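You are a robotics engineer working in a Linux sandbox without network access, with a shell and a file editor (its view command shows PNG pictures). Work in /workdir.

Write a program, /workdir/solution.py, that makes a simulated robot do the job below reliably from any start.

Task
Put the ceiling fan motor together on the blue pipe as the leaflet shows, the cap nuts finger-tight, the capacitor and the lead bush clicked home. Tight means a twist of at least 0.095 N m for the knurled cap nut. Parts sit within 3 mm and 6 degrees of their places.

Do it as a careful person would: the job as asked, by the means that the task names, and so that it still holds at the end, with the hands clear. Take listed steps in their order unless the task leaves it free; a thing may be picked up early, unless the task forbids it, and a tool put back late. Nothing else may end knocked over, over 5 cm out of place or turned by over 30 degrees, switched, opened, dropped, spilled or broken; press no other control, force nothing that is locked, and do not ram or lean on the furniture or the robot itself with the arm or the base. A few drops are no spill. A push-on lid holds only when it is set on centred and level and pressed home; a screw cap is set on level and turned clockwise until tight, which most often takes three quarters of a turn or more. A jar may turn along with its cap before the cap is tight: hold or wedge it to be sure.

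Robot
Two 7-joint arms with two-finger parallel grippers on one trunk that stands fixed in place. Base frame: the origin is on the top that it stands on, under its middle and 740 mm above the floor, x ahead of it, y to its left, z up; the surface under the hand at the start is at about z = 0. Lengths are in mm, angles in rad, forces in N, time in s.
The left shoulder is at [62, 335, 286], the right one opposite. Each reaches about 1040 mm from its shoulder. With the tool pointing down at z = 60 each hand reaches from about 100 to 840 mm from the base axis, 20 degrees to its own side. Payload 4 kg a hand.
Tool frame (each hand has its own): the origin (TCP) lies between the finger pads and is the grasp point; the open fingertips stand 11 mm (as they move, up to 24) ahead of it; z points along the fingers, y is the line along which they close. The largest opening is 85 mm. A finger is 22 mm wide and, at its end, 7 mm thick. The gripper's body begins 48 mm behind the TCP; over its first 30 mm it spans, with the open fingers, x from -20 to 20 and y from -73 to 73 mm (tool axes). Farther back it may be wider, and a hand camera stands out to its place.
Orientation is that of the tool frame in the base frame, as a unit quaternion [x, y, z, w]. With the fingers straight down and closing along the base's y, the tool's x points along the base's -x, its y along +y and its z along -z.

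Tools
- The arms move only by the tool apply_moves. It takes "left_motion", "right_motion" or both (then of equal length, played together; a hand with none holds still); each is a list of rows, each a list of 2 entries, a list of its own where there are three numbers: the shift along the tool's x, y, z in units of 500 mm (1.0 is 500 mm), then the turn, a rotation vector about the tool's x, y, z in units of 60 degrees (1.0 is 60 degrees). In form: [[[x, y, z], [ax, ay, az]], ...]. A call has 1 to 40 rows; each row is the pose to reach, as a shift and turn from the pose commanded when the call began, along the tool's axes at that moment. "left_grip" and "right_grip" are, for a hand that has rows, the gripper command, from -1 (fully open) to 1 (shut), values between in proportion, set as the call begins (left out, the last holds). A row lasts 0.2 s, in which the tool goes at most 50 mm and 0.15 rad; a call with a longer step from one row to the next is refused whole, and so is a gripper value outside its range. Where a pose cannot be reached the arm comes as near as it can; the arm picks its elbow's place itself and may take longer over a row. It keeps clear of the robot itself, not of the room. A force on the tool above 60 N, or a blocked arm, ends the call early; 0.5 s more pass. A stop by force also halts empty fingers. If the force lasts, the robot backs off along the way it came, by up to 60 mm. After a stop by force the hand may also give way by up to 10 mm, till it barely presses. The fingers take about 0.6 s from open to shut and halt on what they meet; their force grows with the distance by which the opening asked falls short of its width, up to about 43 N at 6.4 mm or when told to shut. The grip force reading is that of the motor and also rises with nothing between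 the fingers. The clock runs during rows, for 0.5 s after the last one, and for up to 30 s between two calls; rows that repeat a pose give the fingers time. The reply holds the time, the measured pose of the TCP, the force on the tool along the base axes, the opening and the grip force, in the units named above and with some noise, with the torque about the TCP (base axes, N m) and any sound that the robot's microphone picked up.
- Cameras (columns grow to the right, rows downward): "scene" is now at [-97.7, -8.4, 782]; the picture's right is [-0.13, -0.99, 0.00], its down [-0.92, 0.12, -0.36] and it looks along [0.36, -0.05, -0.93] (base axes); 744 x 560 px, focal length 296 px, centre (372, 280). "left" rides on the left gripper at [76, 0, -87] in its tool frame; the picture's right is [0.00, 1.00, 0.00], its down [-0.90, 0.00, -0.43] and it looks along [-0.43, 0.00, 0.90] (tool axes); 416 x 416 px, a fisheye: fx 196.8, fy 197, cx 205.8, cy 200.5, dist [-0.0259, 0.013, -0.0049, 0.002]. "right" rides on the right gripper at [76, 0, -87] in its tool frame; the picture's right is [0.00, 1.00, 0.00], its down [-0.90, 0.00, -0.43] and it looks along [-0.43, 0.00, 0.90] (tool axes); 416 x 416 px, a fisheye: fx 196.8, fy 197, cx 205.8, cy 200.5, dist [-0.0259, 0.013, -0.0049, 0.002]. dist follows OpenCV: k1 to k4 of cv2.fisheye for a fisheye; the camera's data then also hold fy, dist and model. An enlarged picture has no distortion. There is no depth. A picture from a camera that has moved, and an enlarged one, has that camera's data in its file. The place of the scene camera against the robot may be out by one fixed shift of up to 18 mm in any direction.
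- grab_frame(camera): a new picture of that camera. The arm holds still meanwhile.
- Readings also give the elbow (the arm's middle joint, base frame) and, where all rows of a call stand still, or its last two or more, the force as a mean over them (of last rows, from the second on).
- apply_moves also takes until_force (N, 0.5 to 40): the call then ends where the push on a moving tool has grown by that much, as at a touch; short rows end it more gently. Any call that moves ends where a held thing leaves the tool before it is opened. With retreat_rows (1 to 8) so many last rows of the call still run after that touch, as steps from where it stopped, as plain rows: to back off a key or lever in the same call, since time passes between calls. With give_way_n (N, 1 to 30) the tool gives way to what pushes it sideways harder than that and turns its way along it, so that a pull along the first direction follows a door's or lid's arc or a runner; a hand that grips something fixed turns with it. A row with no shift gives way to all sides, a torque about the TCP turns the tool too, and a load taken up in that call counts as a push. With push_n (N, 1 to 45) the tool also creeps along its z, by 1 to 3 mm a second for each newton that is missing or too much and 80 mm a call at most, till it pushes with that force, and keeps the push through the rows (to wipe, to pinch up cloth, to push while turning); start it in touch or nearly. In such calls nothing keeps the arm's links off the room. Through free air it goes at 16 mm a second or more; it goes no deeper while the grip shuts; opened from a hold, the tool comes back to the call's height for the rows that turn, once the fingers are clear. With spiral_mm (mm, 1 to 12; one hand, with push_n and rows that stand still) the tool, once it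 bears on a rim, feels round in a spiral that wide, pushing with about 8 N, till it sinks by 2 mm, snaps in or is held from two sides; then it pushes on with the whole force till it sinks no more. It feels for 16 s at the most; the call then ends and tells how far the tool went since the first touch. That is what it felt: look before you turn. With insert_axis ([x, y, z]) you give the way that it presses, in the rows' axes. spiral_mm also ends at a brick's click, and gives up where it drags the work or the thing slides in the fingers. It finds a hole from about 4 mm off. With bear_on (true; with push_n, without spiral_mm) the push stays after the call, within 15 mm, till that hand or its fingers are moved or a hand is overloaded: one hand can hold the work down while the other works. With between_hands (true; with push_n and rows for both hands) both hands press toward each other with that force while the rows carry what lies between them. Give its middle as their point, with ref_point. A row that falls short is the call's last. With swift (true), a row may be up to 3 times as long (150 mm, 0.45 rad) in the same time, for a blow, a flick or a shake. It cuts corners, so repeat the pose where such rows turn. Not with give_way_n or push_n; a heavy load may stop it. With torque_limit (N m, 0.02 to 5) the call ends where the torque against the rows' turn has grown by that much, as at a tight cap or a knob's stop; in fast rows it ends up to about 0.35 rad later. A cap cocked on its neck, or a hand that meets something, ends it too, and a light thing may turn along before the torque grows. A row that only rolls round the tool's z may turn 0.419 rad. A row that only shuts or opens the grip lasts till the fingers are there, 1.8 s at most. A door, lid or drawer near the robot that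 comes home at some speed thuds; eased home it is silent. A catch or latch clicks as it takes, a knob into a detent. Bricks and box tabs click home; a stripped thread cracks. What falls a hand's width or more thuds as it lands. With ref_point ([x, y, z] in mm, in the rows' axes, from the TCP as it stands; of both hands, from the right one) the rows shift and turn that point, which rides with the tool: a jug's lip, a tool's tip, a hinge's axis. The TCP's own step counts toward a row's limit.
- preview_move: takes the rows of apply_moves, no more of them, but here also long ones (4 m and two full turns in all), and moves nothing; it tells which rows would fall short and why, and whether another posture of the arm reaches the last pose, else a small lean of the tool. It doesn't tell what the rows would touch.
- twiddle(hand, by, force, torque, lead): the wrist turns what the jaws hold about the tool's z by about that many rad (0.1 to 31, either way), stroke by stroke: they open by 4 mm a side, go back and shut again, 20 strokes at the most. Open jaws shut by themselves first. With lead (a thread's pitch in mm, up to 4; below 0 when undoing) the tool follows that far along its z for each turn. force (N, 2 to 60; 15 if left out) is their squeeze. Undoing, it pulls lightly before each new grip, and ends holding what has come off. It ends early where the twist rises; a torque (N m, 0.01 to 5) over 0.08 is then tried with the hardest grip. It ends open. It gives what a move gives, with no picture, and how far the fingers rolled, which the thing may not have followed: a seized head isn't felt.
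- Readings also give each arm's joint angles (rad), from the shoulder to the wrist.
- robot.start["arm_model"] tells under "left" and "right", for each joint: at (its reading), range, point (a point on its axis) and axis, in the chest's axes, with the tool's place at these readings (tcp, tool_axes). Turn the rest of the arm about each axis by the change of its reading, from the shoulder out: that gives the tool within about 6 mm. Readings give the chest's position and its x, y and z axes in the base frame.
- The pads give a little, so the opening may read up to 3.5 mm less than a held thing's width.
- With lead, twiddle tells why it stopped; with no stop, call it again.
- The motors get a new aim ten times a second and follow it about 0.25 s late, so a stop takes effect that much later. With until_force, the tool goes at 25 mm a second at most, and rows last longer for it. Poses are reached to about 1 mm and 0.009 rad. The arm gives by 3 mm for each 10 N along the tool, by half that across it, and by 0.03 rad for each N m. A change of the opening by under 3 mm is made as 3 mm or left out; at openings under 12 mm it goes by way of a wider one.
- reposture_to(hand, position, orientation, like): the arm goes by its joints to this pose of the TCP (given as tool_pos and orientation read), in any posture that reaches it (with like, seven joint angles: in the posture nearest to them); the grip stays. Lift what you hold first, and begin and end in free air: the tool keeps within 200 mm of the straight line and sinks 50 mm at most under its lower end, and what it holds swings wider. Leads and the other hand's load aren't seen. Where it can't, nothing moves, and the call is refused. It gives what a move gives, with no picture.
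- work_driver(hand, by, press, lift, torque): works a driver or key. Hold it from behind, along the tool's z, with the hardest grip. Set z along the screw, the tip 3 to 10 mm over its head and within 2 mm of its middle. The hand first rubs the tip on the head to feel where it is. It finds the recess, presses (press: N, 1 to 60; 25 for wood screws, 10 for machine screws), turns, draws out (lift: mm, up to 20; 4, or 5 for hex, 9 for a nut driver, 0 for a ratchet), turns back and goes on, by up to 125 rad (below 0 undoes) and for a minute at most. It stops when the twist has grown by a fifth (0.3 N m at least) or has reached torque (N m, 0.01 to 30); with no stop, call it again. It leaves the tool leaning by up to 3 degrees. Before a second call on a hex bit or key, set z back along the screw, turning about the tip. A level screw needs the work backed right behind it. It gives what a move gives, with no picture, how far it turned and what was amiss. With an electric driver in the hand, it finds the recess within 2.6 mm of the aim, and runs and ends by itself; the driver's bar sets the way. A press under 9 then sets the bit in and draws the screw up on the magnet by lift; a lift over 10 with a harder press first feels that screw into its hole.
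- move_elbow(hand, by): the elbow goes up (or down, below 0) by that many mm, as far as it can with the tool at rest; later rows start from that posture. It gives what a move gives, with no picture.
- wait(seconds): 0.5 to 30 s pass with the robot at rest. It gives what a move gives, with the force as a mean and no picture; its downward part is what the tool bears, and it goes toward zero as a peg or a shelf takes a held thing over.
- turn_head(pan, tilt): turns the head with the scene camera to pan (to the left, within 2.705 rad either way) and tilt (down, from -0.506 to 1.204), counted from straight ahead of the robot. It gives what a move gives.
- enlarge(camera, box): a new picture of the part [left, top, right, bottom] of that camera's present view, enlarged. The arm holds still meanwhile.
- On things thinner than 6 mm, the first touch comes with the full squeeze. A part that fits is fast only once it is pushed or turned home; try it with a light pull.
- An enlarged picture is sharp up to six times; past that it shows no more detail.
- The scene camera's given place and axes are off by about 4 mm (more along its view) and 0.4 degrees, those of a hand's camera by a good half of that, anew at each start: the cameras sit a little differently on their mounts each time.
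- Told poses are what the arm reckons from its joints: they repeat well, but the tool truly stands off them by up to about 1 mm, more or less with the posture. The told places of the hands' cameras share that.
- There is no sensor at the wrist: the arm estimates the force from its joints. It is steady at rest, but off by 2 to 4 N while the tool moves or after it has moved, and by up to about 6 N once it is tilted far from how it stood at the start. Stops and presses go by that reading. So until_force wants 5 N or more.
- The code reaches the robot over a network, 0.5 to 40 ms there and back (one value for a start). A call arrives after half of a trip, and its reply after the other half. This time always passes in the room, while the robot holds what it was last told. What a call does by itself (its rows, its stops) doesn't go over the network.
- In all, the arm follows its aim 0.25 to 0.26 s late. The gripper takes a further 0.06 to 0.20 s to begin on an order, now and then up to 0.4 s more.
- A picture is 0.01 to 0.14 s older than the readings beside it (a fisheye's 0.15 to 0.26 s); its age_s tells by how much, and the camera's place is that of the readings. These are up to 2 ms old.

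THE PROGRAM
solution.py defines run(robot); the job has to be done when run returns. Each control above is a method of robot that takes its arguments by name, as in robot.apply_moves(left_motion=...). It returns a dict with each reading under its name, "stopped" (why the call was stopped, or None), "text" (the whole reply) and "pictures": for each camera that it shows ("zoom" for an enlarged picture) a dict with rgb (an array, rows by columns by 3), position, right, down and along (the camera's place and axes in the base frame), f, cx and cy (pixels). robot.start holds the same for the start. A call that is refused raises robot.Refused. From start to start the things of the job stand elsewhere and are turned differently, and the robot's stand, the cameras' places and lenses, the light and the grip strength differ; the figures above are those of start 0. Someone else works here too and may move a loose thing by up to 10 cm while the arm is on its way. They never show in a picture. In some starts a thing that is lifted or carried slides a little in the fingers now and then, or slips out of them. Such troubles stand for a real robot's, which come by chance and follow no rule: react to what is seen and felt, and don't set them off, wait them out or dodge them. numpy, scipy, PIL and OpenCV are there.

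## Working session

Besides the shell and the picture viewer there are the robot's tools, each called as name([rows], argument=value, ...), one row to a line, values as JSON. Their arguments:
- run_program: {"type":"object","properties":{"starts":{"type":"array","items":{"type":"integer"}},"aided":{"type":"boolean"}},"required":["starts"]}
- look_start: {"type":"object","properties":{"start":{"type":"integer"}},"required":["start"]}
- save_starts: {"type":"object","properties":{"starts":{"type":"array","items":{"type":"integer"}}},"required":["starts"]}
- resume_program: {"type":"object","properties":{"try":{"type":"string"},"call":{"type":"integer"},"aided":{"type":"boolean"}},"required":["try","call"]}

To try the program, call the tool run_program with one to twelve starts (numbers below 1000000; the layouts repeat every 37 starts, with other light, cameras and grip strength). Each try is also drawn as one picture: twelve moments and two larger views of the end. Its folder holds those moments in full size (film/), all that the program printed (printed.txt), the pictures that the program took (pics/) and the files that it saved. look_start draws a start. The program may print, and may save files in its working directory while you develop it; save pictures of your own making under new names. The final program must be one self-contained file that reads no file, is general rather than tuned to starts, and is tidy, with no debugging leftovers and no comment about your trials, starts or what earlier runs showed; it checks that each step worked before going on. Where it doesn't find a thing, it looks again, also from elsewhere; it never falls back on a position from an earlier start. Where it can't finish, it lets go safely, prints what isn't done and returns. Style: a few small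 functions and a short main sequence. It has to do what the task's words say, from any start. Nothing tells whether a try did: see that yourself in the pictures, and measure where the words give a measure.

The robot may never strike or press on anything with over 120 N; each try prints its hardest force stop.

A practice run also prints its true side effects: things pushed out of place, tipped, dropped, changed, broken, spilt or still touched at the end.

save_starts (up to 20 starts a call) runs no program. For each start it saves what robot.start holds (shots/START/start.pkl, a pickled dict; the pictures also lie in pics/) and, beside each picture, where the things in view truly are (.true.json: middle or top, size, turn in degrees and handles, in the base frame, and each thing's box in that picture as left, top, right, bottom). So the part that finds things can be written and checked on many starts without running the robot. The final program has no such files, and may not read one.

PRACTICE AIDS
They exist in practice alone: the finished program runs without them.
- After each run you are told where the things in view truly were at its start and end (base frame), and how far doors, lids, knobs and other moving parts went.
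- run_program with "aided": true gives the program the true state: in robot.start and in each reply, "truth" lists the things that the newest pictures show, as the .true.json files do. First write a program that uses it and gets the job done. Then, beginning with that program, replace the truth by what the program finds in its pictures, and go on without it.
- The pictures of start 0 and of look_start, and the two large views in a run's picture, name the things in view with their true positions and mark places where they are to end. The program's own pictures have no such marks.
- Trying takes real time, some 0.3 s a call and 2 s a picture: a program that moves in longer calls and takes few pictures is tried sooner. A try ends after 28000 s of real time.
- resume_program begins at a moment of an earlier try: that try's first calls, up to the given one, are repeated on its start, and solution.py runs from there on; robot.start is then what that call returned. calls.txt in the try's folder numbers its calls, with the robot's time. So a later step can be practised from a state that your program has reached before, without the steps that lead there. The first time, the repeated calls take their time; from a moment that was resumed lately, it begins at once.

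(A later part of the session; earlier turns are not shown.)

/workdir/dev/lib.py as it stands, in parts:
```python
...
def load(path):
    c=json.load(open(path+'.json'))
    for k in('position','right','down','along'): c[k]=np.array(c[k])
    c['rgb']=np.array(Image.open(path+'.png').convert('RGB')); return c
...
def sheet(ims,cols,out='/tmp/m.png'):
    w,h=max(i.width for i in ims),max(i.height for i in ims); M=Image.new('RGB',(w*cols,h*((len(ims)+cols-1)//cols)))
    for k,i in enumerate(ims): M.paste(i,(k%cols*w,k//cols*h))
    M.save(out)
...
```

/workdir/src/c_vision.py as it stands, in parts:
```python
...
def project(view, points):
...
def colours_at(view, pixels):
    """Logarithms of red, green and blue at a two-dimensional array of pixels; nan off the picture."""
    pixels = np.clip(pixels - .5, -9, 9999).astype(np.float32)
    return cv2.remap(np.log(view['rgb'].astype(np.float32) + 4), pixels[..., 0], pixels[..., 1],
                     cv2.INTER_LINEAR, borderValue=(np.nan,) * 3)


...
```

```bash
cd /workdir; cat dev/exp_all.py; cat solution.py; cat /tmp/t.py
```

```text
import numpy as np, cv2, json
from scipy.spatial.transform import Rotation as Rot
UP=np.array([0.,0.,1.])
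WRIST=309.5
def rz(a): return Rot.from_rotvec([0,0,a]).as_matrix()
def wrap(a): return (a+np.pi)%(2*np.pi)-np.pi
def frame(yaw,lean=0.):
    x=np.array([np.cos(lean),0,np.sin(lean)]); z=np.array([np.sin(lean),0,-np.cos(lean)])
    return rz(yaw)@np.column_stack([x,np.cross(z,x),z])
def arc(a,b):
    c=np.cross(a,b); s=np.linalg.norm(c)
    return c/max(s,1e-12)*np.arctan2(s,a@b)
def project(cam, P):
    d=np.asarray(P,float)-cam['position']
    x,y,z=d@cam['right'],d@cam['down'],d@cam['along']
    if cam.get('model')=='fisheye':
        r=np.hypot(x,y); t=np.arctan2(r,z); k=cam['dist']
        s=t*(1+k[0]*t**2+k[1]*t**4+k[2]*t**6+k[3]*t**8)/np.maximum(r,1e-9)
        return np.stack([cam['cx']+cam['f']*x*s,cam['cy']+cam['fy']*y*s],-1)
    return np.stack([cam['cx']+cam['f']*x/z,cam['cy']+cam.get('fy',cam['f'])*y/z],-1)
TRUTH={}
def note(r):
    for t in r.get('truth') or []:
        TRUTH[t['name']+str(t['centre'])]=t
class Arm:
    def __init__(s,robot,name):
        s.robot,s.name=robot,name; s.r=robot.wait(seconds=.5); s.lens=robot.grab_frame(camera=name)['pictures'][name]
        s.shoulder=np.array([60,330. if name=='left' else -330.,286])
        s.p,s.R=s.pose()
        s.cam_t=s.R.T@(s.lens['position']-s.p); s.cam_R=np.array([s.lens[k] for k in('right','down','along')])@s.R
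    def get(s,k): return s.r[s.name+'_'+k]
    def pose(s): return np.array(s.get('tool_pos')),Rot.from_quat(s.get('orientation')).as_matrix()
    def rows(s,poses):
        return [[list(s.R.T@(p-s.p)/500),list(Rot.from_matrix(s.R.T@R).as_rotvec()*3/np.pi)] for p,R in poses]
    def play(s,poses,gap=None,**k):
        if gap is not None: k[s.name+'_grip']=float(np.clip(1-gap/42.5,-1,1))
        for i in range(0,len(poses),40):
            part=poses[i:i+40]
            s.r=s.robot.apply_moves(**{s.name+'_motion':s.rows(part)},**k)
            s.p,s.R=part[-1]
            if s.r['stopped'] or 'push_n' in k:
                s.p,s.R=s.pose(); break
        return s.r
    def line(s,p,R=None,step=40,hold=0):
        R=s.R if R is None else R; p=np.array(p,float)
        w=Rot.from_matrix(R@s.R.T).as_rotvec()
        n=int(max(np.linalg.norm(p-s.p)/step,np.linalg.norm(w)/0.14))+1
        return [(s.p+(p-s.p)*t,Rot.from_rotvec(w*t).as_matrix()@s.R) for t in np.arange(1,n+1)/n]+[(p,R)]*hold
    def move(s,p,R=None,step=40,hold=0,**k): return s.play(s.line(p,R,step,hold),**k)
    def polar(s,p,R):
        w=p-WRIST*R[:,2]-s.shoulder; az=np.arctan2(w[1],w[0]); L=rz(-az)@R
        tilt=arc(-UP,L[:,2]); x=Rot.from_rotvec(-tilt).apply(L[:,0])
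        return np.array([np.hypot(*w[:2]),az,p[2],tilt[0],tilt[1],np.arctan2(x[1],x[0])])
    def unpolar(s,q):
        R=rz(q[1])@Rot.from_rotvec([q[3],q[4],0]).as_matrix()@frame(q[5])
        p=s.shoulder+rz(q[1])@[q[0],0,0]+WRIST*R[:,2]; p[2]=q[2]
        return p,R
    def sweep(s,p,R,hold=0):
        a,b=s.polar(s.p,s.R),s.polar(np.array(p,float),R)
        for n in range(1,200):
            P=[s.unpolar(a+(b-a)*t) for t in np.arange(n+1)/n]
            if all(np.linalg.norm(u[0]-v[0])<45 and Rot.from_matrix(u[1].T@v[1]).magnitude()<0.145 for u,v in zip(P,P[1:])): break
        return P[1:]+P[-1:]*hold
    def swing(s,p,R,hold=0,**k): return s.play(s.sweep(p,R,hold),**k)
    def azimuth(s,p): return np.arctan2(p[1]-s.shoulder[1],p[0]-s.shoulder[0])
    def zoom(s,P,mm):
        p,R=s.pose(); A=s.cam_R@R.T
        cam=dict(s.lens,position=p+R@s.cam_t,right=A[0],down=A[1],along=A[2])
        u,v=project(cam,P); half=max(34.7,197*mm/np.linalg.norm(cam['position']-P))
        r=s.robot.enlarge(camera=s.name,box=[float(max(0,u-half)),float(max(0,v-half)),float(min(416,u+half)),float(min(416,v+half))]); note(r)
        return r['pictures']['zoom']
    def log(s,tag=''):
        p,R=s.pose()
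        print(tag,s.name,'t',s.r['time'],'p',p,'err',np.round(p-s.p,2),np.round(Rot.from_matrix(R@s.R.T).as_rotvec(),3),'q',np.round(s.get('joint angles'),2),'elb',s.get('elbow'),'F',s.get('ft_force'),'gap',s.get('finger_gap'),s.r['stopped'] or '')
def ry(a): return Rot.from_rotvec([0,a,0]).as_matrix()
UPPER,FORE=420.8,314.4
def posture(arm,p,R):
    w=p-WRIST*R[:,2]-arm.shoulder; d=np.linalg.norm(w)
    if not 250<d<730: return None
    az=np.arctan2(w[1],w[0])
    q2=np.arccos(w[2]/d)-np.arccos((UPPER**2+d*d-FORE**2)/(2*UPPER*d))
    q4=np.arccos((d*d-UPPER**2-FORE**2)/(2*UPPER*FORE))
    M=(rz(az)@ry(q2+q4)).T@R@rz(np.pi)
    s=1 if M[0,2]>=0 else -1
    q5=np.arctan2(s*M[1,2],s*M[0,2]); q6=s*np.arccos(np.clip(M[2,2],-1,1)); q7=np.arctan2(s*M[2,1],-s*M[2,0])
    return np.array([az,q2,0,q4,q5,q6,q7])
def jump(arm,p,R,**k):
    p=np.array(p,float)
    q=posture(arm,p,R)*([-1,1,1,1,1,1,1] if arm.name=='left' else [1,1,-1,1,-1,1,-1])
    arm.r=arm.robot.reposture_to(hand=arm.name,position=list(p),orientation=list(Rot.from_matrix(R).as_quat()),like=list(q))
    arm.p,arm.R=p,R
    return q
from scipy.ndimage import gaussian_filter1d
import pickle
np.set_printoptions(precision=2,suppress=True,linewidth=200)
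def tip(g): return 24.2-56+np.sqrt(56**2-(g/2-6.2)**2)
def play(s,poses,gap=None,**k):
    if gap is not None: k[s.name+'_grip']=float(np.clip(1-gap/42.5,-1,1))
    for i in range(0,len(poses),40):
        part=poses[i:i+40]; p0=s.p
        s.r=s.robot.apply_moves(**{s.name+'_motion':s.rows(part)},**k)
        s.p,s.R=part[-1]; p,R=s.pose()
        extra=s.r['text'].split('head pan')[1].split('\n')[1:]
        extra=[e for e in extra if 'as much as was asked' not in e]
        if extra: print('    >>',extra)
        if s.r['stopped'] and 'on the row' in s.r['stopped']:
            d=(s.p-p0)/np.linalg.norm(s.p-p0); s.p=p0+d*((p-p0)@d); break
        if s.r['stopped'] or 'push_n' in k or np.linalg.norm(p-s.p)>4:
            s.p,s.R=p,R; break
    return s.r
Arm.play=play
def short(a,tag): print(tag,a.pose()[0],'cmd',a.p,'F',a.get('ft_force'),'gap',a.get('finger_gap'),a.get('gripper_force'))
Arm.err=np.zeros(6)
def see(a,P,mm): return corrected(a.zoom(P,mm),a.err)
def in_tool(a,P,mm):
    p,R=a.pose(); raw=a.zoom(p+R@np.array(P,float),mm)
    v=dict(raw,position=a.cam_t,right=a.cam_R[0],down=a.cam_R[1],along=a.cam_R[2])
    return corrected(v,a.err)
W=(.3,.3,.3); K=(-.3,-.3,-.3)
RINGS={'black':[(8.8,10,W),(13.2,10,K)],'blue':[(10.3,11,(.5,.5,0)),(14.7,11,(-.5,-.5,0))],'spacer':[(11,9,(1,0,-.5)),(8.3,9,(-.6,-.4,0))],
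 'washer':[(7,3,(1,-1.5,0)),(3.3,3,(-1,1.5,0))],'bush':[(3,14,None),(10,12,(0,-1,0))],'nut':[(7,7,(1,0,-1))],'cover':[(83,3,(1,-1,0)),(8.2,24,K)],
 'collar':[(10.5,16,W),(6.7,16,K)],'housing':[(83,33,(1,-1,0)),(66,33,(0,.5,.5)),(21.05,0,W)],'shaft':[(3.6,0,K)]}
def rings(v,kind,c,axis=UP): return [(v,*circle(c+axis*z,r,axis),pol) for r,z,pol in RINGS[kind]]
def meas(a,kind,c,mm=30,prior=(2,2,.3)):
    c=np.array(c,float); v=see(a,c+UP*RINGS[kind][0][1],mm)
    x,q=fit(lambda x:rings(v,kind,x),c,prior,[10,6,4,2,2]); print(' meas',kind,x,np.array(q).ravel()); return x
def held(a,kind,z,mm=22):
    v=in_tool(a,[0,0,z-RINGS[kind][0][1]],mm)
    x,q=fit(lambda x:rings(v,kind,x[:3],Rot.from_rotvec([0,x[3],0]).apply(-UP)),[0,0,z,0],[1,1,1,.02],[12,8,4,2,2]); print(' held',kind,x,'nominal z %.2f'%z,np.array(q).ravel()); return x
def calibrate(a,H):
    H=np.array([H[0],H[1],52.]); az=a.azimuth(H); V=[]
    for tw,off,z in((-2.36,0,215),(-.79,-70,170),(.79,0,130),(2.36,0,215)):
        R=frame(az+tw); jump(a,np.array([H[0],H[1],z])+R[:,0]*off,R); V.append(a.zoom(H+[0,0,33],92))
    def model(x): return sum([rings(corrected(v,x[:6]),'housing',np.array([x[6],x[7],H[2]])) for v in V],[])
    x,q=fit(model,[0]*6+[*H[:2]],[2,2,2,.005,.005,.005,2,2],[10,8,5,3,2,2])
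    jump(a,[x[6],x[7],140],frame(az+1)); a.move(a.p,gap=0,hold=3)
    for off,tag in((0,'floor'),(19,'seat rim'),(60,'flange')):
        P=np.array([x[6],x[7],0])+a.R[:,0]*off
        a.move(P+[0,0,125]); a.move(P+[0,0,80 if off<30 else 115]); a.move(P+[0,0,55],step=2,until_force=6); print(tag,a.pose()[0][2]-24.2); a.move(P+[0,0,140])
    H[2]=a.z=a.pose()[0][2]*0+51
    x,q=fit(model,x,[2,2,2,.005,.005,.005,2,2],[5,3,2,2])
    a.err=x[:6]; print('cal',x[:3],x[3:6]*1e3,x[6:],np.mean(q,0)); return np.array([x[6],x[7],0])
def pick(a,kind,c,dia,grip,yaw,measure=True):
    c=np.array(c,float); R=frame(yaw)
    a.move([*a.p[:2],215]); jump(a,[c[0],c[1],215],R); a.move(a.p,gap=dia+14,hold=1)
    if measure: c=meas(a,kind,c,max(40,dia*2.2))
    a.move([c[0],c[1],c[2]+grip+tip(dia)+50],hold=1)
    if measure: c=meas(a,kind,c,max(25,dia*2.2))
    a.move([c[0],c[1],c[2]+grip+tip(dia)+10]); a.move([c[0],c[1],c[2]+grip+tip(dia)],step=4,until_force=8)
    a.move(a.p,gap=0,hold=3); short(a,'grasp '+kind); z=a.pose()[0][2]-c[2]
    a.move([c[0],c[1],215]); return z
def truth(name): return [np.array(t['centre']) for t in TRUTH.values() if name in t['name']]
def park(a):
    sg=np.sign(a.shoulder[1]); jump(a,[330,330*sg,300],frame(0)); jump(a,[550,330*sg,620],frame(0,1.3)); a.log('park')
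def sample(cam,uv):
    uv=(uv-0.5).astype(np.float32)
    return cv2.remap(cam['rgb'].astype(np.float32),uv[...,0],uv[...,1],cv2.INTER_LINEAR,borderValue=(np.nan,)*3)
def plan(cam,c,half,res):
    g=np.arange(-half,half+res/2,res)
    P=np.asarray(c,float)+np.stack([*np.meshgrid(g,g,indexing='ij'),np.zeros((len(g),len(g)))],-1)
    return sample(cam,project(cam,P))
def circle(c,r,axis=UP,n=90):
    u=np.cross(axis,[0.13,0.99,0.05]); u/=np.linalg.norm(u); v=np.cross(axis,u)
    a=np.arange(n)*2*np.pi/n; d=np.cos(a)[:,None]*u+np.sin(a)[:,None]*v
    return c+r*d,np.cross(d,axis)*0+d,np.cross(axis,d)
def corrected(cam,e):
    A=np.array([cam['right'],cam['down'],cam['along']]); B=Rot.from_rotvec(e[3:]).as_matrix()@A
    return dict(cam,position=cam['position']+A.T@e[:3],right=B[0],down=B[1],along=B[2])
def find_edges(cam,P,D,T,reach,pol=None):
    uv=project(cam,P); t=project(cam,P+T*0.1)-uv; n=np.stack([t[:,1],-t[:,0]],1); n/=np.linalg.norm(n,axis=1,keepdims=True)
    o=((project(cam,P+D*0.1)-uv)*n).sum(1); n*=np.sign(o)[:,None]
    s=np.arange(-reach-3,reach+3.1,0.5)
    tt=np.stack([-n[:,1],n[:,0]],1)
    prof=np.mean([sample(cam,uv[:,None]+n[:,None]*s[None,:,None]+k*tt[:,None]) for k in(-1,0,1)],0)
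    g=gaussian_filter1d(prof,2,axis=1,order=1,mode='nearest')
    sc=np.linalg.norm(g,axis=2) if pol is None else -(g@np.array(pol,float))
    sc=np.nan_to_num(sc); i=6+np.argmax(sc[:,6:-6],1); k=np.arange(len(i))
    a,b,c=sc[k,i-1],sc[k,i],sc[k,i+1]
    ok=(b>=a)&(b>=c)&(b>0.7)
    off=s[i]+0.5*np.clip(0.5*(a-c)/np.minimum(a-2*b+c,-1e-6),-1,1)
    return uv+n*off[:,None],n,ok*1.0
def fit(model,x0,prior,reaches):
    x=np.array(x0,float); x0=x.copy(); prior=np.array(prior,float)
    for reach in reaches:
        E=[find_edges(cam,P,D,T,reach,pol) for cam,P,D,T,pol in model(x)]
        def res(x): return np.concatenate([((project(m[0],m[1])-e)*n).sum(1) for m,(e,n,ok) in zip(model(x),E)])
        ok=np.concatenate([e[2] for e in E]); r=res(x)
        J=np.stack([(res(x+np.eye(len(x))[i]*prior[i]*1e-3)-r)/1e-3 for i in range(len(x))],1)
        d=np.zeros(len(x))
        for s in np.geomspace(max(reach/2,0.5),0.4,6):
            w=ok/(1+((r+J@d)/s)**2)**2/0.5**2
            d=np.linalg.solve(J.T@(w[:,None]*J)+np.eye(len(x)),-J.T@(w*r)-(x-x0)/prior)
        x+=d*prior
    r=res(x); good=(ok>0)&(abs(r)<1)
    i=np.cumsum([0]+[len(e[2]) for e in E])
    return x,[(good[a:b].mean(),np.sqrt(np.mean(r[a:b][good[a:b]]**2)) if good[a:b].any() else 0) for a,b in zip(i,i[1:])]

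def lower(a,C,x,z0,z1,tag,force=6):
    p=C-a.R@x[:3]
    a.move([p[0],p[1],a.p[2]]); a.move(p+UP*z0,hold=1); short(a,' above'); a.move(p+UP*z1,step=2,until_force=force)
    print(tag,'foot at',a.pose()[0][2]-x[2]); short(a,' down')
RINGS['housing2']=[(83,33,(1,-1,0)),(66,33,(0,.5,.5)),(14.7,52,(-.5,-.5,0)),(3.5,113,K)]
def calibrate2(a,H):
    az=a.azimuth(H); V=[]
    jump(a,[H[0],H[1],215],frame(az)); a.move(a.p,gap=0,hold=3); a.move([H[0],H[1],195]); a.move([H[0],H[1],175],step=2,until_force=6); z=a.pose()[0][2]-24.2-113; print('z',z)
    a.move([H[0],H[1],215],gap=85)
    for tw,off,zz in((-2.36,0,215),(-.79,-60,215),(.79,0,215),(2.36,0,215)):
        R=frame(az+tw); jump(a,np.array([H[0],H[1],zz])+R[:,0]*off,R); V.append(a.zoom(np.array([H[0],H[1],83]),92))
    def model(x): return sum([rings(corrected(v,x[:6]),'housing2',np.array([x[6],x[7],z])) for v in V],[])
    x,q=fit(model,[0]*6+[*H[:2]],[2,2,2,.005,.005,.005,2,2],[10,8,5,3,2,2])
    a.err=x[:6]; print('cal',x[:3],x[3:6]*1e3,x[6:],np.mean(q,0)); return np.array([x[6],x[7],0])
def holes(v,c,yaw,axis=UP,ks=range(4),r=3.6,z=3,pol=(-1,1,0)):
    Q=Rot.from_rotvec(arc(UP*np.sign(axis[2]),axis)).as_matrix()
    return [(v,*circle(c+axis*z+Q@rz(yaw+k*np.pi/2)@[75.5,0,0],r,axis,24),pol) for k in ks]
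import numpy as np, cv2, json
from scipy.spatial.transform import Rotation as Rot
UP=np.array([0.,0.,1.])
WRIST=309.5
def rz(a): return Rot.from_rotvec([0,0,a]).as_matrix()
def wrap(a): return (a+np.pi)%(2*np.pi)-np.pi
def frame(yaw,lean=0.):
    x=np.array([np.cos(lean),0,np.sin(lean)]); z=np.array([np.sin(lean),0,-np.cos(lean)])
    return rz(yaw)@np.column_stack([x,np.cross(z,x),z])
def arc(a,b):
    c=np.cross(a,b); s=np.linalg.norm(c)
    return c/max(s,1e-12)*np.arctan2(s,a@b)
def project(cam, P):
    d=np.asarray(P,float)-cam['position']
    x,y,z=d@cam['right'],d@cam['down'],d@cam['along']
    if cam.get('model')=='fisheye':
        r=np.hypot(x,y); t=np.arctan2(r,z); k=cam['dist']
        s=t*(1+k[0]*t**2+k[1]*t**4+k[2]*t**6+k[3]*t**8)/np.maximum(r,1e-9)
        return np.stack([cam['cx']+cam['f']*x*s,cam['cy']+cam['fy']*y*s],-1)
    return np.stack([cam['cx']+cam['f']*x/z,cam['cy']+cam.get('fy',cam['f'])*y/z],-1)
TRUTH={}
def note(r):
    for t in r.get('truth') or []:
        TRUTH[t['name']+str(t['centre'])]=t
class Arm:
    def __init__(s,robot,name):
        s.robot,s.name=robot,name; s.r=robot.wait(seconds=.5); s.lens=robot.grab_frame(camera=name)['pictures'][name]
        s.shoulder=np.array([60,330. if name=='left' else -330.,286])
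        s.p,s.R=s.pose()
        s.cam_t=s.R.T@(s.lens['position']-s.p); s.cam_R=np.array([s.lens[k] for k in('right','down','along')])@s.R
    def get(s,k): return s.r[s.name+'_'+k]
    def pose(s): return np.array(s.get('tool_pos')),Rot.from_quat(s.get('orientation')).as_matrix()
    def rows(s,poses):
        return [[list(s.R.T@(p-s.p)/500),list(Rot.from_matrix(s.R.T@R).as_rotvec()*3/np.pi)] for p,R in poses]
    def play(s,poses,gap=None,**k):
        if gap is not None: k[s.name+'_grip']=float(np.clip(1-gap/42.5,-1,1))
        for i in range(0,len(poses),40):
            part=poses[i:i+40]
            s.r=s.robot.apply_moves(**{s.name+'_motion':s.rows(part)},**k)
            s.p,s.R=part[-1]
            if s.r['stopped'] or 'push_n' in k:
                s.p,s.R=s.pose(); break
        return s.r
    def line(s,p,R=None,step=40,hold=0):
        R=s.R if R is None else R; p=np.array(p,float)
        w=Rot.from_matrix(R@s.R.T).as_rotvec()
        n=int(max(np.linalg.norm(p-s.p)/step,np.linalg.norm(w)/0.14))+1
        return [(s.p+(p-s.p)*t,Rot.from_rotvec(w*t).as_matrix()@s.R) for t in np.arange(1,n+1)/n]+[(p,R)]*hold
    def move(s,p,R=None,step=40,hold=0,**k): return s.play(s.line(p,R,step,hold),**k)
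    def polar(s,p,R):
        w=p-WRIST*R[:,2]-s.shoulder; az=np.arctan2(w[1],w[0]); L=rz(-az)@R
        tilt=arc(-UP,L[:,2]); x=Rot.from_rotvec(-tilt).apply(L[:,0])
        return np.array([np.hypot(*w[:2]),az,p[2],tilt[0],tilt[1],np.arctan2(x[1],x[0])])
    def unpolar(s,q):
        R=rz(q[1])@Rot.from_rotvec([q[3],q[4],0]).as_matrix()@frame(q[5])
        p=s.shoulder+rz(q[1])@[q[0],0,0]+WRIST*R[:,2]; p[2]=q[2]
        return p,R
    def sweep(s,p,R,hold=0):
        a,b=s.polar(s.p,s.R),s.polar(np.array(p,float),R)
        for n in range(1,200):
            P=[s.unpolar(a+(b-a)*t) for t in np.arange(n+1)/n]
            if all(np.linalg.norm(u[0]-v[0])<45 and Rot.from_matrix(u[1].T@v[1]).magnitude()<0.145 for u,v in zip(P,P[1:])): break
        return P[1:]+P[-1:]*hold
    def swing(s,p,R,hold=0,**k): return s.play(s.sweep(p,R,hold),**k)
    def azimuth(s,p): return np.arctan2(p[1]-s.shoulder[1],p[0]-s.shoulder[0])
    def zoom(s,P,mm):
        p,R=s.pose(); A=s.cam_R@R.T
        cam=dict(s.lens,position=p+R@s.cam_t,right=A[0],down=A[1],along=A[2])
        u,v=project(cam,P); half=max(34.7,197*mm/np.linalg.norm(cam['position']-P))
        r=s.robot.enlarge(camera=s.name,box=[float(max(0,u-half)),float(max(0,v-half)),float(min(416,u+half)),float(min(416,v+half))]); note(r)
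        return r['pictures']['zoom']
    def log(s,tag=''):
        p,R=s.pose()
        print(tag,s.name,'t',s.r['time'],'p',p,'err',np.round(p-s.p,2),np.round(Rot.from_matrix(R@s.R.T).as_rotvec(),3),'q',np.round(s.get('joint angles'),2),'elb',s.get('elbow'),'F',s.get('ft_force'),'gap',s.get('finger_gap'),s.r['stopped'] or '')
def ry(a): return Rot.from_rotvec([0,a,0]).as_matrix()
UPPER,FORE=420.8,314.4
def posture(arm,p,R):
    w=p-WRIST*R[:,2]-arm.shoulder; d=np.linalg.norm(w)
    if not 250<d<730: return None
    az=np.arctan2(w[1],w[0])
    q2=np.arccos(w[2]/d)-np.arccos((UPPER**2+d*d-FORE**2)/(2*UPPER*d))
    q4=np.arccos((d*d-UPPER**2-FORE**2)/(2*UPPER*FORE))
    M=(rz(az)@ry(q2+q4)).T@R@rz(np.pi)
    s=1 if M[0,2]>=0 else -1
    q5=np.arctan2(s*M[1,2],s*M[0,2]); q6=s*np.arccos(np.clip(M[2,2],-1,1)); q7=np.arctan2(s*M[2,1],-s*M[2,0])
    return np.array([az,q2,0,q4,q5,q6,q7])
def jump(arm,p,R,**k):
    p=np.array(p,float)
    q=posture(arm,p,R)*([-1,1,1,1,1,1,1] if arm.name=='left' else [1,1,-1,1,-1,1,-1])
    arm.r=arm.robot.reposture_to(hand=arm.name,position=list(p),orientation=list(Rot.from_matrix(R).as_quat()),like=list(q))
    arm.p,arm.R=p,R
    return q
from scipy.ndimage import gaussian_filter1d
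import pickle
np.set_printoptions(precision=2,suppress=True,linewidth=200)
def tip(g): return 24.2-56+np.sqrt(56**2-(g/2-6.2)**2)
def play(s,poses,gap=None,**k):
    if gap is not None: k[s.name+'_grip']=float(np.clip(1-gap/42.5,-1,1))
    for i in range(0,len(poses),40):
        part=poses[i:i+40]; p0=s.p
        s.r=s.robot.apply_moves(**{s.name+'_motion':s.rows(part)},**k)
        s.p,s.R=part[-1]; p,R=s.pose()
        extra=s.r['text'].split('head pan')[1].split('\n')[1:]
        extra=[e for e in extra if 'as much as was asked' not in e]
        if extra: print('    >>',extra)
        if s.r['stopped'] and 'on the row' in s.r['stopped']:
            d=(s.p-p0)/np.linalg.norm(s.p-p0); s.p=p0+d*((p-p0)@d); break
        if s.r['stopped'] or 'push_n' in k or np.linalg.norm(p-s.p)>4:
            s.p,s.R=p,R; break
    return s.r
Arm.play=play
def short(a,tag): print(tag,a.pose()[0],'cmd',a.p,'F',a.get('ft_force'),'gap',a.get('finger_gap'),a.get('gripper_force'))
Arm.err=np.zeros(6)
def see(a,P,mm): return corrected(a.zoom(P,mm),a.err)
def in_tool(a,P,mm):
    p,R=a.pose(); raw=a.zoom(p+R@np.array(P,float),mm)
    v=dict(raw,position=a.cam_t,right=a.cam_R[0],down=a.cam_R[1],along=a.cam_R[2])
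    return corrected(v,a.err)
W=(.3,.3,.3); K=(-.3,-.3,-.3)
RINGS={'black':[(8.8,10,W),(13.2,10,K)],'blue':[(10.3,11,(.5,.5,0)),(14.7,11,(-.5,-.5,0))],'spacer':[(11,9,(1,0,-.5)),(8.3,9,(-.6,-.4,0))],
 'washer':[(7,3,(1,-1.5,0)),(3.3,3,(-1,1.5,0))],'bush':[(3,14,None),(10,12,(0,-1,0))],'nut':[(7,7,(1,0,-1))],'cover':[(83,3,(1,-1,0)),(8.2,24,K)],
 'collar':[(10.5,16,W),(6.7,16,K)],'housing':[(83,33,(1,-1,0)),(66,33,(0,.5,.5)),(21.05,0,W)],'shaft':[(3.6,0,K)]}
def rings(v,kind,c,axis=UP): return [(v,*circle(c+axis*z,r,axis),pol) for r,z,pol in RINGS[kind]]
def meas(a,kind,c,mm=30,prior=(2,2,.3)):
    c=np.array(c,float); v=see(a,c+UP*RINGS[kind][0][1],mm)
    x,q=fit(lambda x:rings(v,kind,x),c,prior,[10,6,4,2,2]); print(' meas',kind,x,np.array(q).ravel()); return x
def held(a,kind,z,mm=22):
    v=in_tool(a,[0,0,z-RINGS[kind][0][1]],mm)
    x,q=fit(lambda x:rings(v,kind,x[:3],Rot.from_rotvec([0,x[3],0]).apply(-UP)),[0,0,z,0],[1,1,1,.02],[12,8,4,2,2]); print(' held',kind,x,'nominal z %.2f'%z,np.array(q).ravel()); return x
def calibrate(a,H):
    H=np.array([H[0],H[1],52.]); az=a.azimuth(H); V=[]
    for tw,off,z in((-2.36,0,215),(-.79,-70,170),(.79,0,130),(2.36,0,215)):
        R=frame(az+tw); jump(a,np.array([H[0],H[1],z])+R[:,0]*off,R); V.append(a.zoom(H+[0,0,33],92))
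    def model(x): return sum([rings(corrected(v,x[:6]),'housing',np.array([x[6],x[7],H[2]])) for v in V],[])
    x,q=fit(model,[0]*6+[*H[:2]],[2,2,2,.005,.005,.005,2,2],[10,8,5,3,2,2])
    jump(a,[x[6],x[7],140],frame(az+1)); a.move(a.p,gap=0,hold=3)
    for off,tag in((0,'floor'),(19,'seat rim'),(60,'flange')):
        P=np.array([x[6],x[7],0])+a.R[:,0]*off
        a.move(P+[0,0,125]); a.move(P+[0,0,80 if off<30 else 115]); a.move(P+[0,0,55],step=2,until_force=6); print(tag,a.pose()[0][2]-24.2); a.move(P+[0,0,140])
    H[2]=a.z=a.pose()[0][2]*0+51
    x,q=fit(model,x,[2,2,2,.005,.005,.005,2,2],[5,3,2,2])
    a.err=x[:6]; print('cal',x[:3],x[3:6]*1e3,x[6:],np.mean(q,0)); return np.array([x[6],x[7],0])
def pick(a,kind,c,dia,grip,yaw,measure=True):
    c=np.array(c,float); R=frame(yaw)
    a.move([*a.p[:2],215]); jump(a,[c[0],c[1],215],R); a.move(a.p,gap=dia+14,hold=1)
    if measure: c=meas(a,kind,c,max(40,dia*2.2))
    a.move([c[0],c[1],c[2]+grip+tip(dia)+50],hold=1)
    if measure: c=meas(a,kind,c,max(25,dia*2.2))
    a.move([c[0],c[1],c[2]+grip+tip(dia)+10]); a.move([c[0],c[1],c[2]+grip+tip(dia)],step=4,until_force=8)
    a.move(a.p,gap=0,hold=3); short(a,'grasp '+kind); z=a.pose()[0][2]-c[2]
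    a.move([c[0],c[1],215]); return z
def truth(name): return [np.array(t['centre']) for t in TRUTH.values() if name in t['name']]
def park(a):
    sg=np.sign(a.shoulder[1]); jump(a,[330,330*sg,300],frame(0)); jump(a,[550,330*sg,620],frame(0,1.3)); a.log('park')
def sample(cam,uv):
    uv=(uv-0.5).astype(np.float32)
    return cv2.remap(cam['rgb'].astype(np.float32),uv[...,0],uv[...,1],cv2.INTER_LINEAR,borderValue=(np.nan,)*3)
def plan(cam,c,half,res):
    g=np.arange(-half,half+res/2,res)
    P=np.asarray(c,float)+np.stack([*np.meshgrid(g,g,indexing='ij'),np.zeros((len(g),len(g)))],-1)
    return sample(cam,project(cam,P))
def circle(c,r,axis=UP,n=90):
    u=np.cross(axis,[0.13,0.99,0.05]); u/=np.linalg.norm(u); v=np.cross(axis,u)
    a=np.arange(n)*2*np.pi/n; d=np.cos(a)[:,None]*u+np.sin(a)[:,None]*v
    return c+r*d,np.cross(d,axis)*0+d,np.cross(axis,d)
def corrected(cam,e):
    A=np.array([cam['right'],cam['down'],cam['along']]); B=Rot.from_rotvec(e[3:]).as_matrix()@A
    return dict(cam,position=cam['position']+A.T@e[:3],right=B[0],down=B[1],along=B[2])
def find_edges(cam,P,D,T,reach,pol=None):
    uv=project(cam,P); t=project(cam,P+T*0.1)-uv; n=np.stack([t[:,1],-t[:,0]],1); n/=np.linalg.norm(n,axis=1,keepdims=True)
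    o=((project(cam,P+D*0.1)-uv)*n).sum(1); n*=np.sign(o)[:,None]
    s=np.arange(-reach-3,reach+3.1,0.5)
    tt=np.stack([-n[:,1],n[:,0]],1)
    prof=np.mean([sample(cam,uv[:,None]+n[:,None]*s[None,:,None]+k*tt[:,None]) for k in(-1,0,1)],0)
    g=gaussian_filter1d(prof,2,axis=1,order=1,mode='nearest')
    sc=np.linalg.norm(g,axis=2) if pol is None else -(g@np.array(pol,float))
    sc=np.nan_to_num(sc); i=6+np.argmax(sc[:,6:-6],1); k=np.arange(len(i))
    a,b,c=sc[k,i-1],sc[k,i],sc[k,i+1]
    ok=(b>=a)&(b>=c)&(b>0.7)
    off=s[i]+0.5*np.clip(0.5*(a-c)/np.minimum(a-2*b+c,-1e-6),-1,1)
    return uv+n*off[:,None],n,ok*1.0
def fit(model,x0,prior,reaches):
    x=np.array(x0,float); x0=x.copy(); prior=np.array(prior,float)
    for reach in reaches:
        E=[find_edges(cam,P,D,T,reach,pol) for cam,P,D,T,pol in model(x)]
        def res(x): return np.concatenate([((project(m[0],m[1])-e)*n).sum(1) for m,(e,n,ok) in zip(model(x),E)])
        ok=np.concatenate([e[2] for e in E]); r=res(x)
        J=np.stack([(res(x+np.eye(len(x))[i]*prior[i]*1e-3)-r)/1e-3 for i in range(len(x))],1)
        d=np.zeros(len(x))
        for s in np.geomspace(max(reach/2,0.5),0.4,6):
            w=ok/(1+((r+J@d)/s)**2)**2/0.5**2
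            d=np.linalg.solve(J.T@(w[:,None]*J)+np.eye(len(x)),-J.T@(w*r)-(x-x0)/prior)
        x+=d*prior
    r=res(x); good=(ok>0)&(abs(r)<1)
    i=np.cumsum([0]+[len(e[2]) for e in E])
    return x,[(good[a:b].mean(),np.sqrt(np.mean(r[a:b][good[a:b]]**2)) if good[a:b].any() else 0) for a,b in zip(i,i[1:])]

def lower(a,C,x,z0,z1,tag,force=6):
    p=C-a.R@x[:3]
    a.move([p[0],p[1],a.p[2]]); a.move(p+UP*z0,hold=1); short(a,' above'); a.move(p+UP*z1,step=2,until_force=force)
    print(tag,'foot at',a.pose()[0][2]-x[2]); short(a,' down')
RINGS['housing2']=[(83,33,(1,-1,0)),(66,33,(0,.5,.5)),(14.7,52,(-.5,-.5,0)),(3.5,113,K)]
def calibrate2(a,H):
    az=a.azimuth(H); V=[]
    jump(a,[H[0],H[1],215],frame(az)); a.move(a.p,gap=0,hold=3); a.move([H[0],H[1],195]); a.move([H[0],H[1],175],step=2,until_force=6); z=a.pose()[0][2]-24.2-113; print('z',z)
    a.move([H[0],H[1],215],gap=85)
    for tw,off,zz in((-2.36,0,215),(-.79,-60,215),(.79,0,215),(2.36,0,215)):
        R=frame(az+tw); jump(a,np.array([H[0],H[1],zz])+R[:,0]*off,R); V.append(a.zoom(np.array([H[0],H[1],83]),92))
    def model(x): return sum([rings(corrected(v,x[:6]),'housing2',np.array([x[6],x[7],z])) for v in V],[])
    x,q=fit(model,[0]*6+[*H[:2]],[2,2,2,.005,.005,.005,2,2],[10,8,5,3,2,2])
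    a.err=x[:6]; print('cal',x[:3],x[3:6]*1e3,x[6:],np.mean(q,0)); return np.array([x[6],x[7],0])
def holes(v,c,yaw,axis=UP,ks=range(4),r=3.6,z=3,pol=(-1,1,0)):
    Q=Rot.from_rotvec(arc(UP*np.sign(axis[2]),axis)).as_matrix()
    return [(v,*circle(c+axis*z+Q@rz(yaw+k*np.pi/2)@[75.5,0,0],r,axis,24),pol) for k in ks]

CAL='8004950f010000000000008c166e756d70792e5f636f72652e6d756c74696172726179948c0c5f7265636f6e7374727563749493948c056e756d7079948c076e6461727261799493944b0085944301629487945294284b014b06859468038c0564747970659493948c02663894898887945294284b038c013c944e4e4e4affffffff4affffffff4b00749462894330262f0b916d39cbbf8c703a5ae9f9f23fbad3ab714867f0bf6c911e66536a56bfaaf1d49915fc5dbf10f9f9a911ab7d3f94749462680268054b008594680787945294284b014b038594680f894318e2cddf0c080e78404d221c408cbf574000000000000000009474946268008c067363616c6172949394680f43080000000000506440948694529487942e'


def run(robot):
    import time; t0=time.time()
    L,R=Arm(robot,'left'),Arm(robot,'right')
    for a in(L,R):
        sg=np.sign(a.shoulder[1]); jump(a,[330,330*sg,300],frame(0)); jump(a,[550,330*sg,620],frame(0,1.3))
    robot.turn_head(pan=0,tilt=1.204); t1=time.time()
    r=robot.grab_frame(camera='scene'); note(r); cam=r['pictures']['scene']; tiles=[]
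    for x in(100,560):
        for y in(-440,40,520):
            uv=project(cam,[[x+i*250,y+j*255,0] for i in(-1,1) for j in(-1,1)])
            r=robot.enlarge(camera='scene',box=[float(u) for u in(*np.maximum(uv.min(0),0),*np.minimum(uv.max(0),[744,560]))]); note(r); tiles.append(r['pictures']['zoom'])
    pickle.dump(dict(cam=cam,tiles=tiles,truth=list(TRUTH.values())),open('data.pkl','wb'))
    print(round(t0%10000),round(t1-t0),round(time.time()-t0))
exec(open('/workdir/dev/lib.py').read())
for s in (0,1,3,4,5,6,7,9,12,13,16,17):
    d=pickle.load(open(f'/workdir/runs/015_start{s}/data.pkl','rb')); t0=time.time()
    plan=Plan(d['tiles'],(-150,-700),(850,780)); t1=time.time(); out=[]
    for name,kind in KINDS.items():
        if not kind.marks: continue
        T=[np.array(t['centre'][:2]) for t in d['truth'] if NAMES.get(t['name'])==name]; r=plan.find(kind,.25)
        hit=[any(length(at(p)[:2]-t)<32 for t in T) for _,p in r]
        out.append(f"{name[:5]} {len(T)}:"+','.join('%d%s'%(100*sc,'' if h else '(%d,%d)'%tuple(at(p)[:2])) for (sc,p),h in zip(r[:len(T)+2],hit)))
    print(s,'%.1f %.1f'%(t1-t0,time.time()-t1),' | '.join(out))
```

View /workdir/start0/pics/000_scene.png

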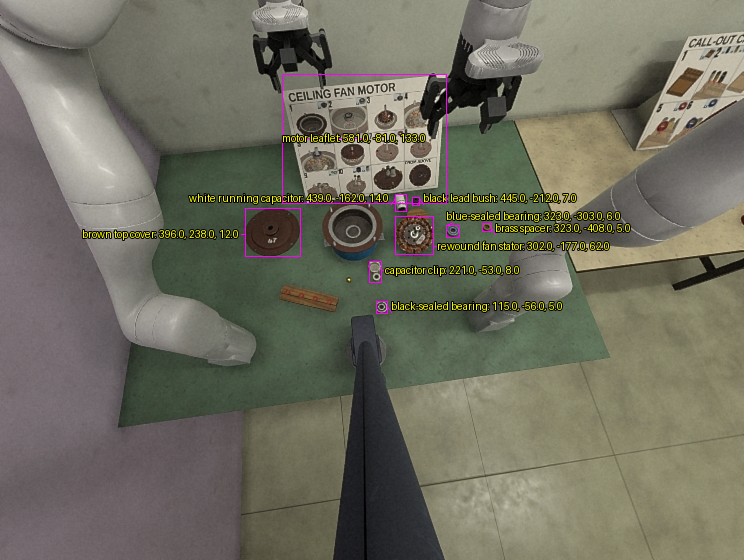

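```bash
cd /workdir; cat > /tmp/o.py <<'E'
exec(open('/workdir/dev/lib.py').read())
ims=[]
for s in (1,4,6,9,13,16):
    d=pickle.load(open(f'/workdir/runs/015_start{s}/data.pkl','rb'))
    xs=np.arange(900,-200,-2.); ys=np.arange(780,-700,-2.)
    P=np.dstack([*np.meshgrid(xs,ys,indexing='ij'),np.full((len(xs),len(ys)),10.)])
    img=np.full(P.shape,np.nan,np.float32)
    for v in d['tiles']+[d['cam']]: img=np.where(np.isnan(img),colours_at(v,project(v,P)),img)
    im=Image.fromarray(np.clip(np.exp(np.nan_to_num(img))-4,0,255).astype(np.uint8)); ImageDraw.Draw(im).text((3,3),str(s),fill=(255,255,0)); ims.append(im)
sheet(ims,2)
for t in d['truth'][:40]: print({k:v for k,v in t.items() if k not in('box',)})
E
python3 /tmp/o.py | cut -c1-220
```

```text
{'name': 'black-sealed bearing', 'centre': [282.0, -161.0, 5.0], 'size': [32.0, 32.0, 10.0], 'yaw': -159.0, 'tilt': 0, 'foot_top_z': [0.0, 10.0]}
{'name': 'rewound fan stator', 'centre': [288.0, 145.0, 59.0], 'size': [110.0, 110.0, 118.0], 'yaw': 132.0, 'tilt': 0, 'foot_top_z': [0.0, 118.0]}
{'name': 'brass spacer', 'centre': [475.0, 8.0, 5.0], 'size': [22.0, 22.0, 9.0], 'yaw': 167.0, 'tilt': 0, 'foot_top_z': [0.0, 9.0]}
{'name': 'blue-sealed bearing', 'centre': [417.0, -55.0, 6.0], 'size': [35.0, 35.0, 11.0], 'yaw': 156.0, 'tilt': 0, 'foot_top_z': [0.0, 11.0]}
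{'name': 'brown top cover', 'centre': [774.0, -103.0, 12.0], 'size': [166.0, 166.0, 24.0], 'yaw': 169.0, 'tilt': 0, 'foot_top_z': [0.0, 24.0]}
{'name': 'capacitor clip', 'centre': [561.0, -154.0, 8.0], 'size': [59.0, 32.0, 16.0], 'yaw': 0.0, 'tilt': 0, 'foot_top_z': [0.0, 16.0]}
{'name': 'white running capacitor', 'centre': [144.0, -64.0, 14.0], 'size': [27.0, 27.0, 48.0], 'yaw': 164.0, 'tilt': 90, 'foot_top_z': [0.0, 27.0]}
{'name': 'black lead bush', 'centre': [512.0, 143.0, 7.0], 'size': [20.0, 20.0, 14.0], 'yaw': 29.0, 'tilt': 0, 'foot_top_z': [0.0, 14.0]}
{'name': 'red fibre washer', 'centre': [775.0, 64.0, 17.0], 'size': [14.0, 14.0, 3.0], 'yaw': -179.0, 'tilt': 0, 'foot_top_z': [15.0, 18.0]}
{'name': 'red fibre washer', 'centre': [735.0, 63.0, 17.0], 'size': [14.0, 14.0, 3.0], 'yaw': -179.0, 'tilt': 0, 'foot_top_z': [15.0, 18.0]}
{'name': 'red fibre washer', 'centre': [695.0, 63.0, 17.0], 'size': [14.0, 14.0, 3.0], 'yaw': -179.0, 'tilt': 0, 'foot_top_z': [15.0, 18.0]}
{'name': 'knurled cap nut', 'centre': [679.0, 164.0, 8.0], 'size': [14.0, 14.0, 15.0], 'yaw': 163.0, 'tilt': 0, 'foot_top_z': [0.0, 15.0]}
{'name': 'knurled cap nut', 'centre': [617.0, 123.0, 8.0], 'size': [14.0, 14.0, 15.0], 'yaw': -129.0, 'tilt': 0, 'foot_top_z': [0.0, 15.0]}
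{'name': 'knurled cap nut', 'centre': [629.0, -146.0, 8.0], 'size': [14.0, 14.0, 15.0], 'yaw': -105.0, 'tilt': 0, 'foot_top_z': [0.0, 15.0]}
```

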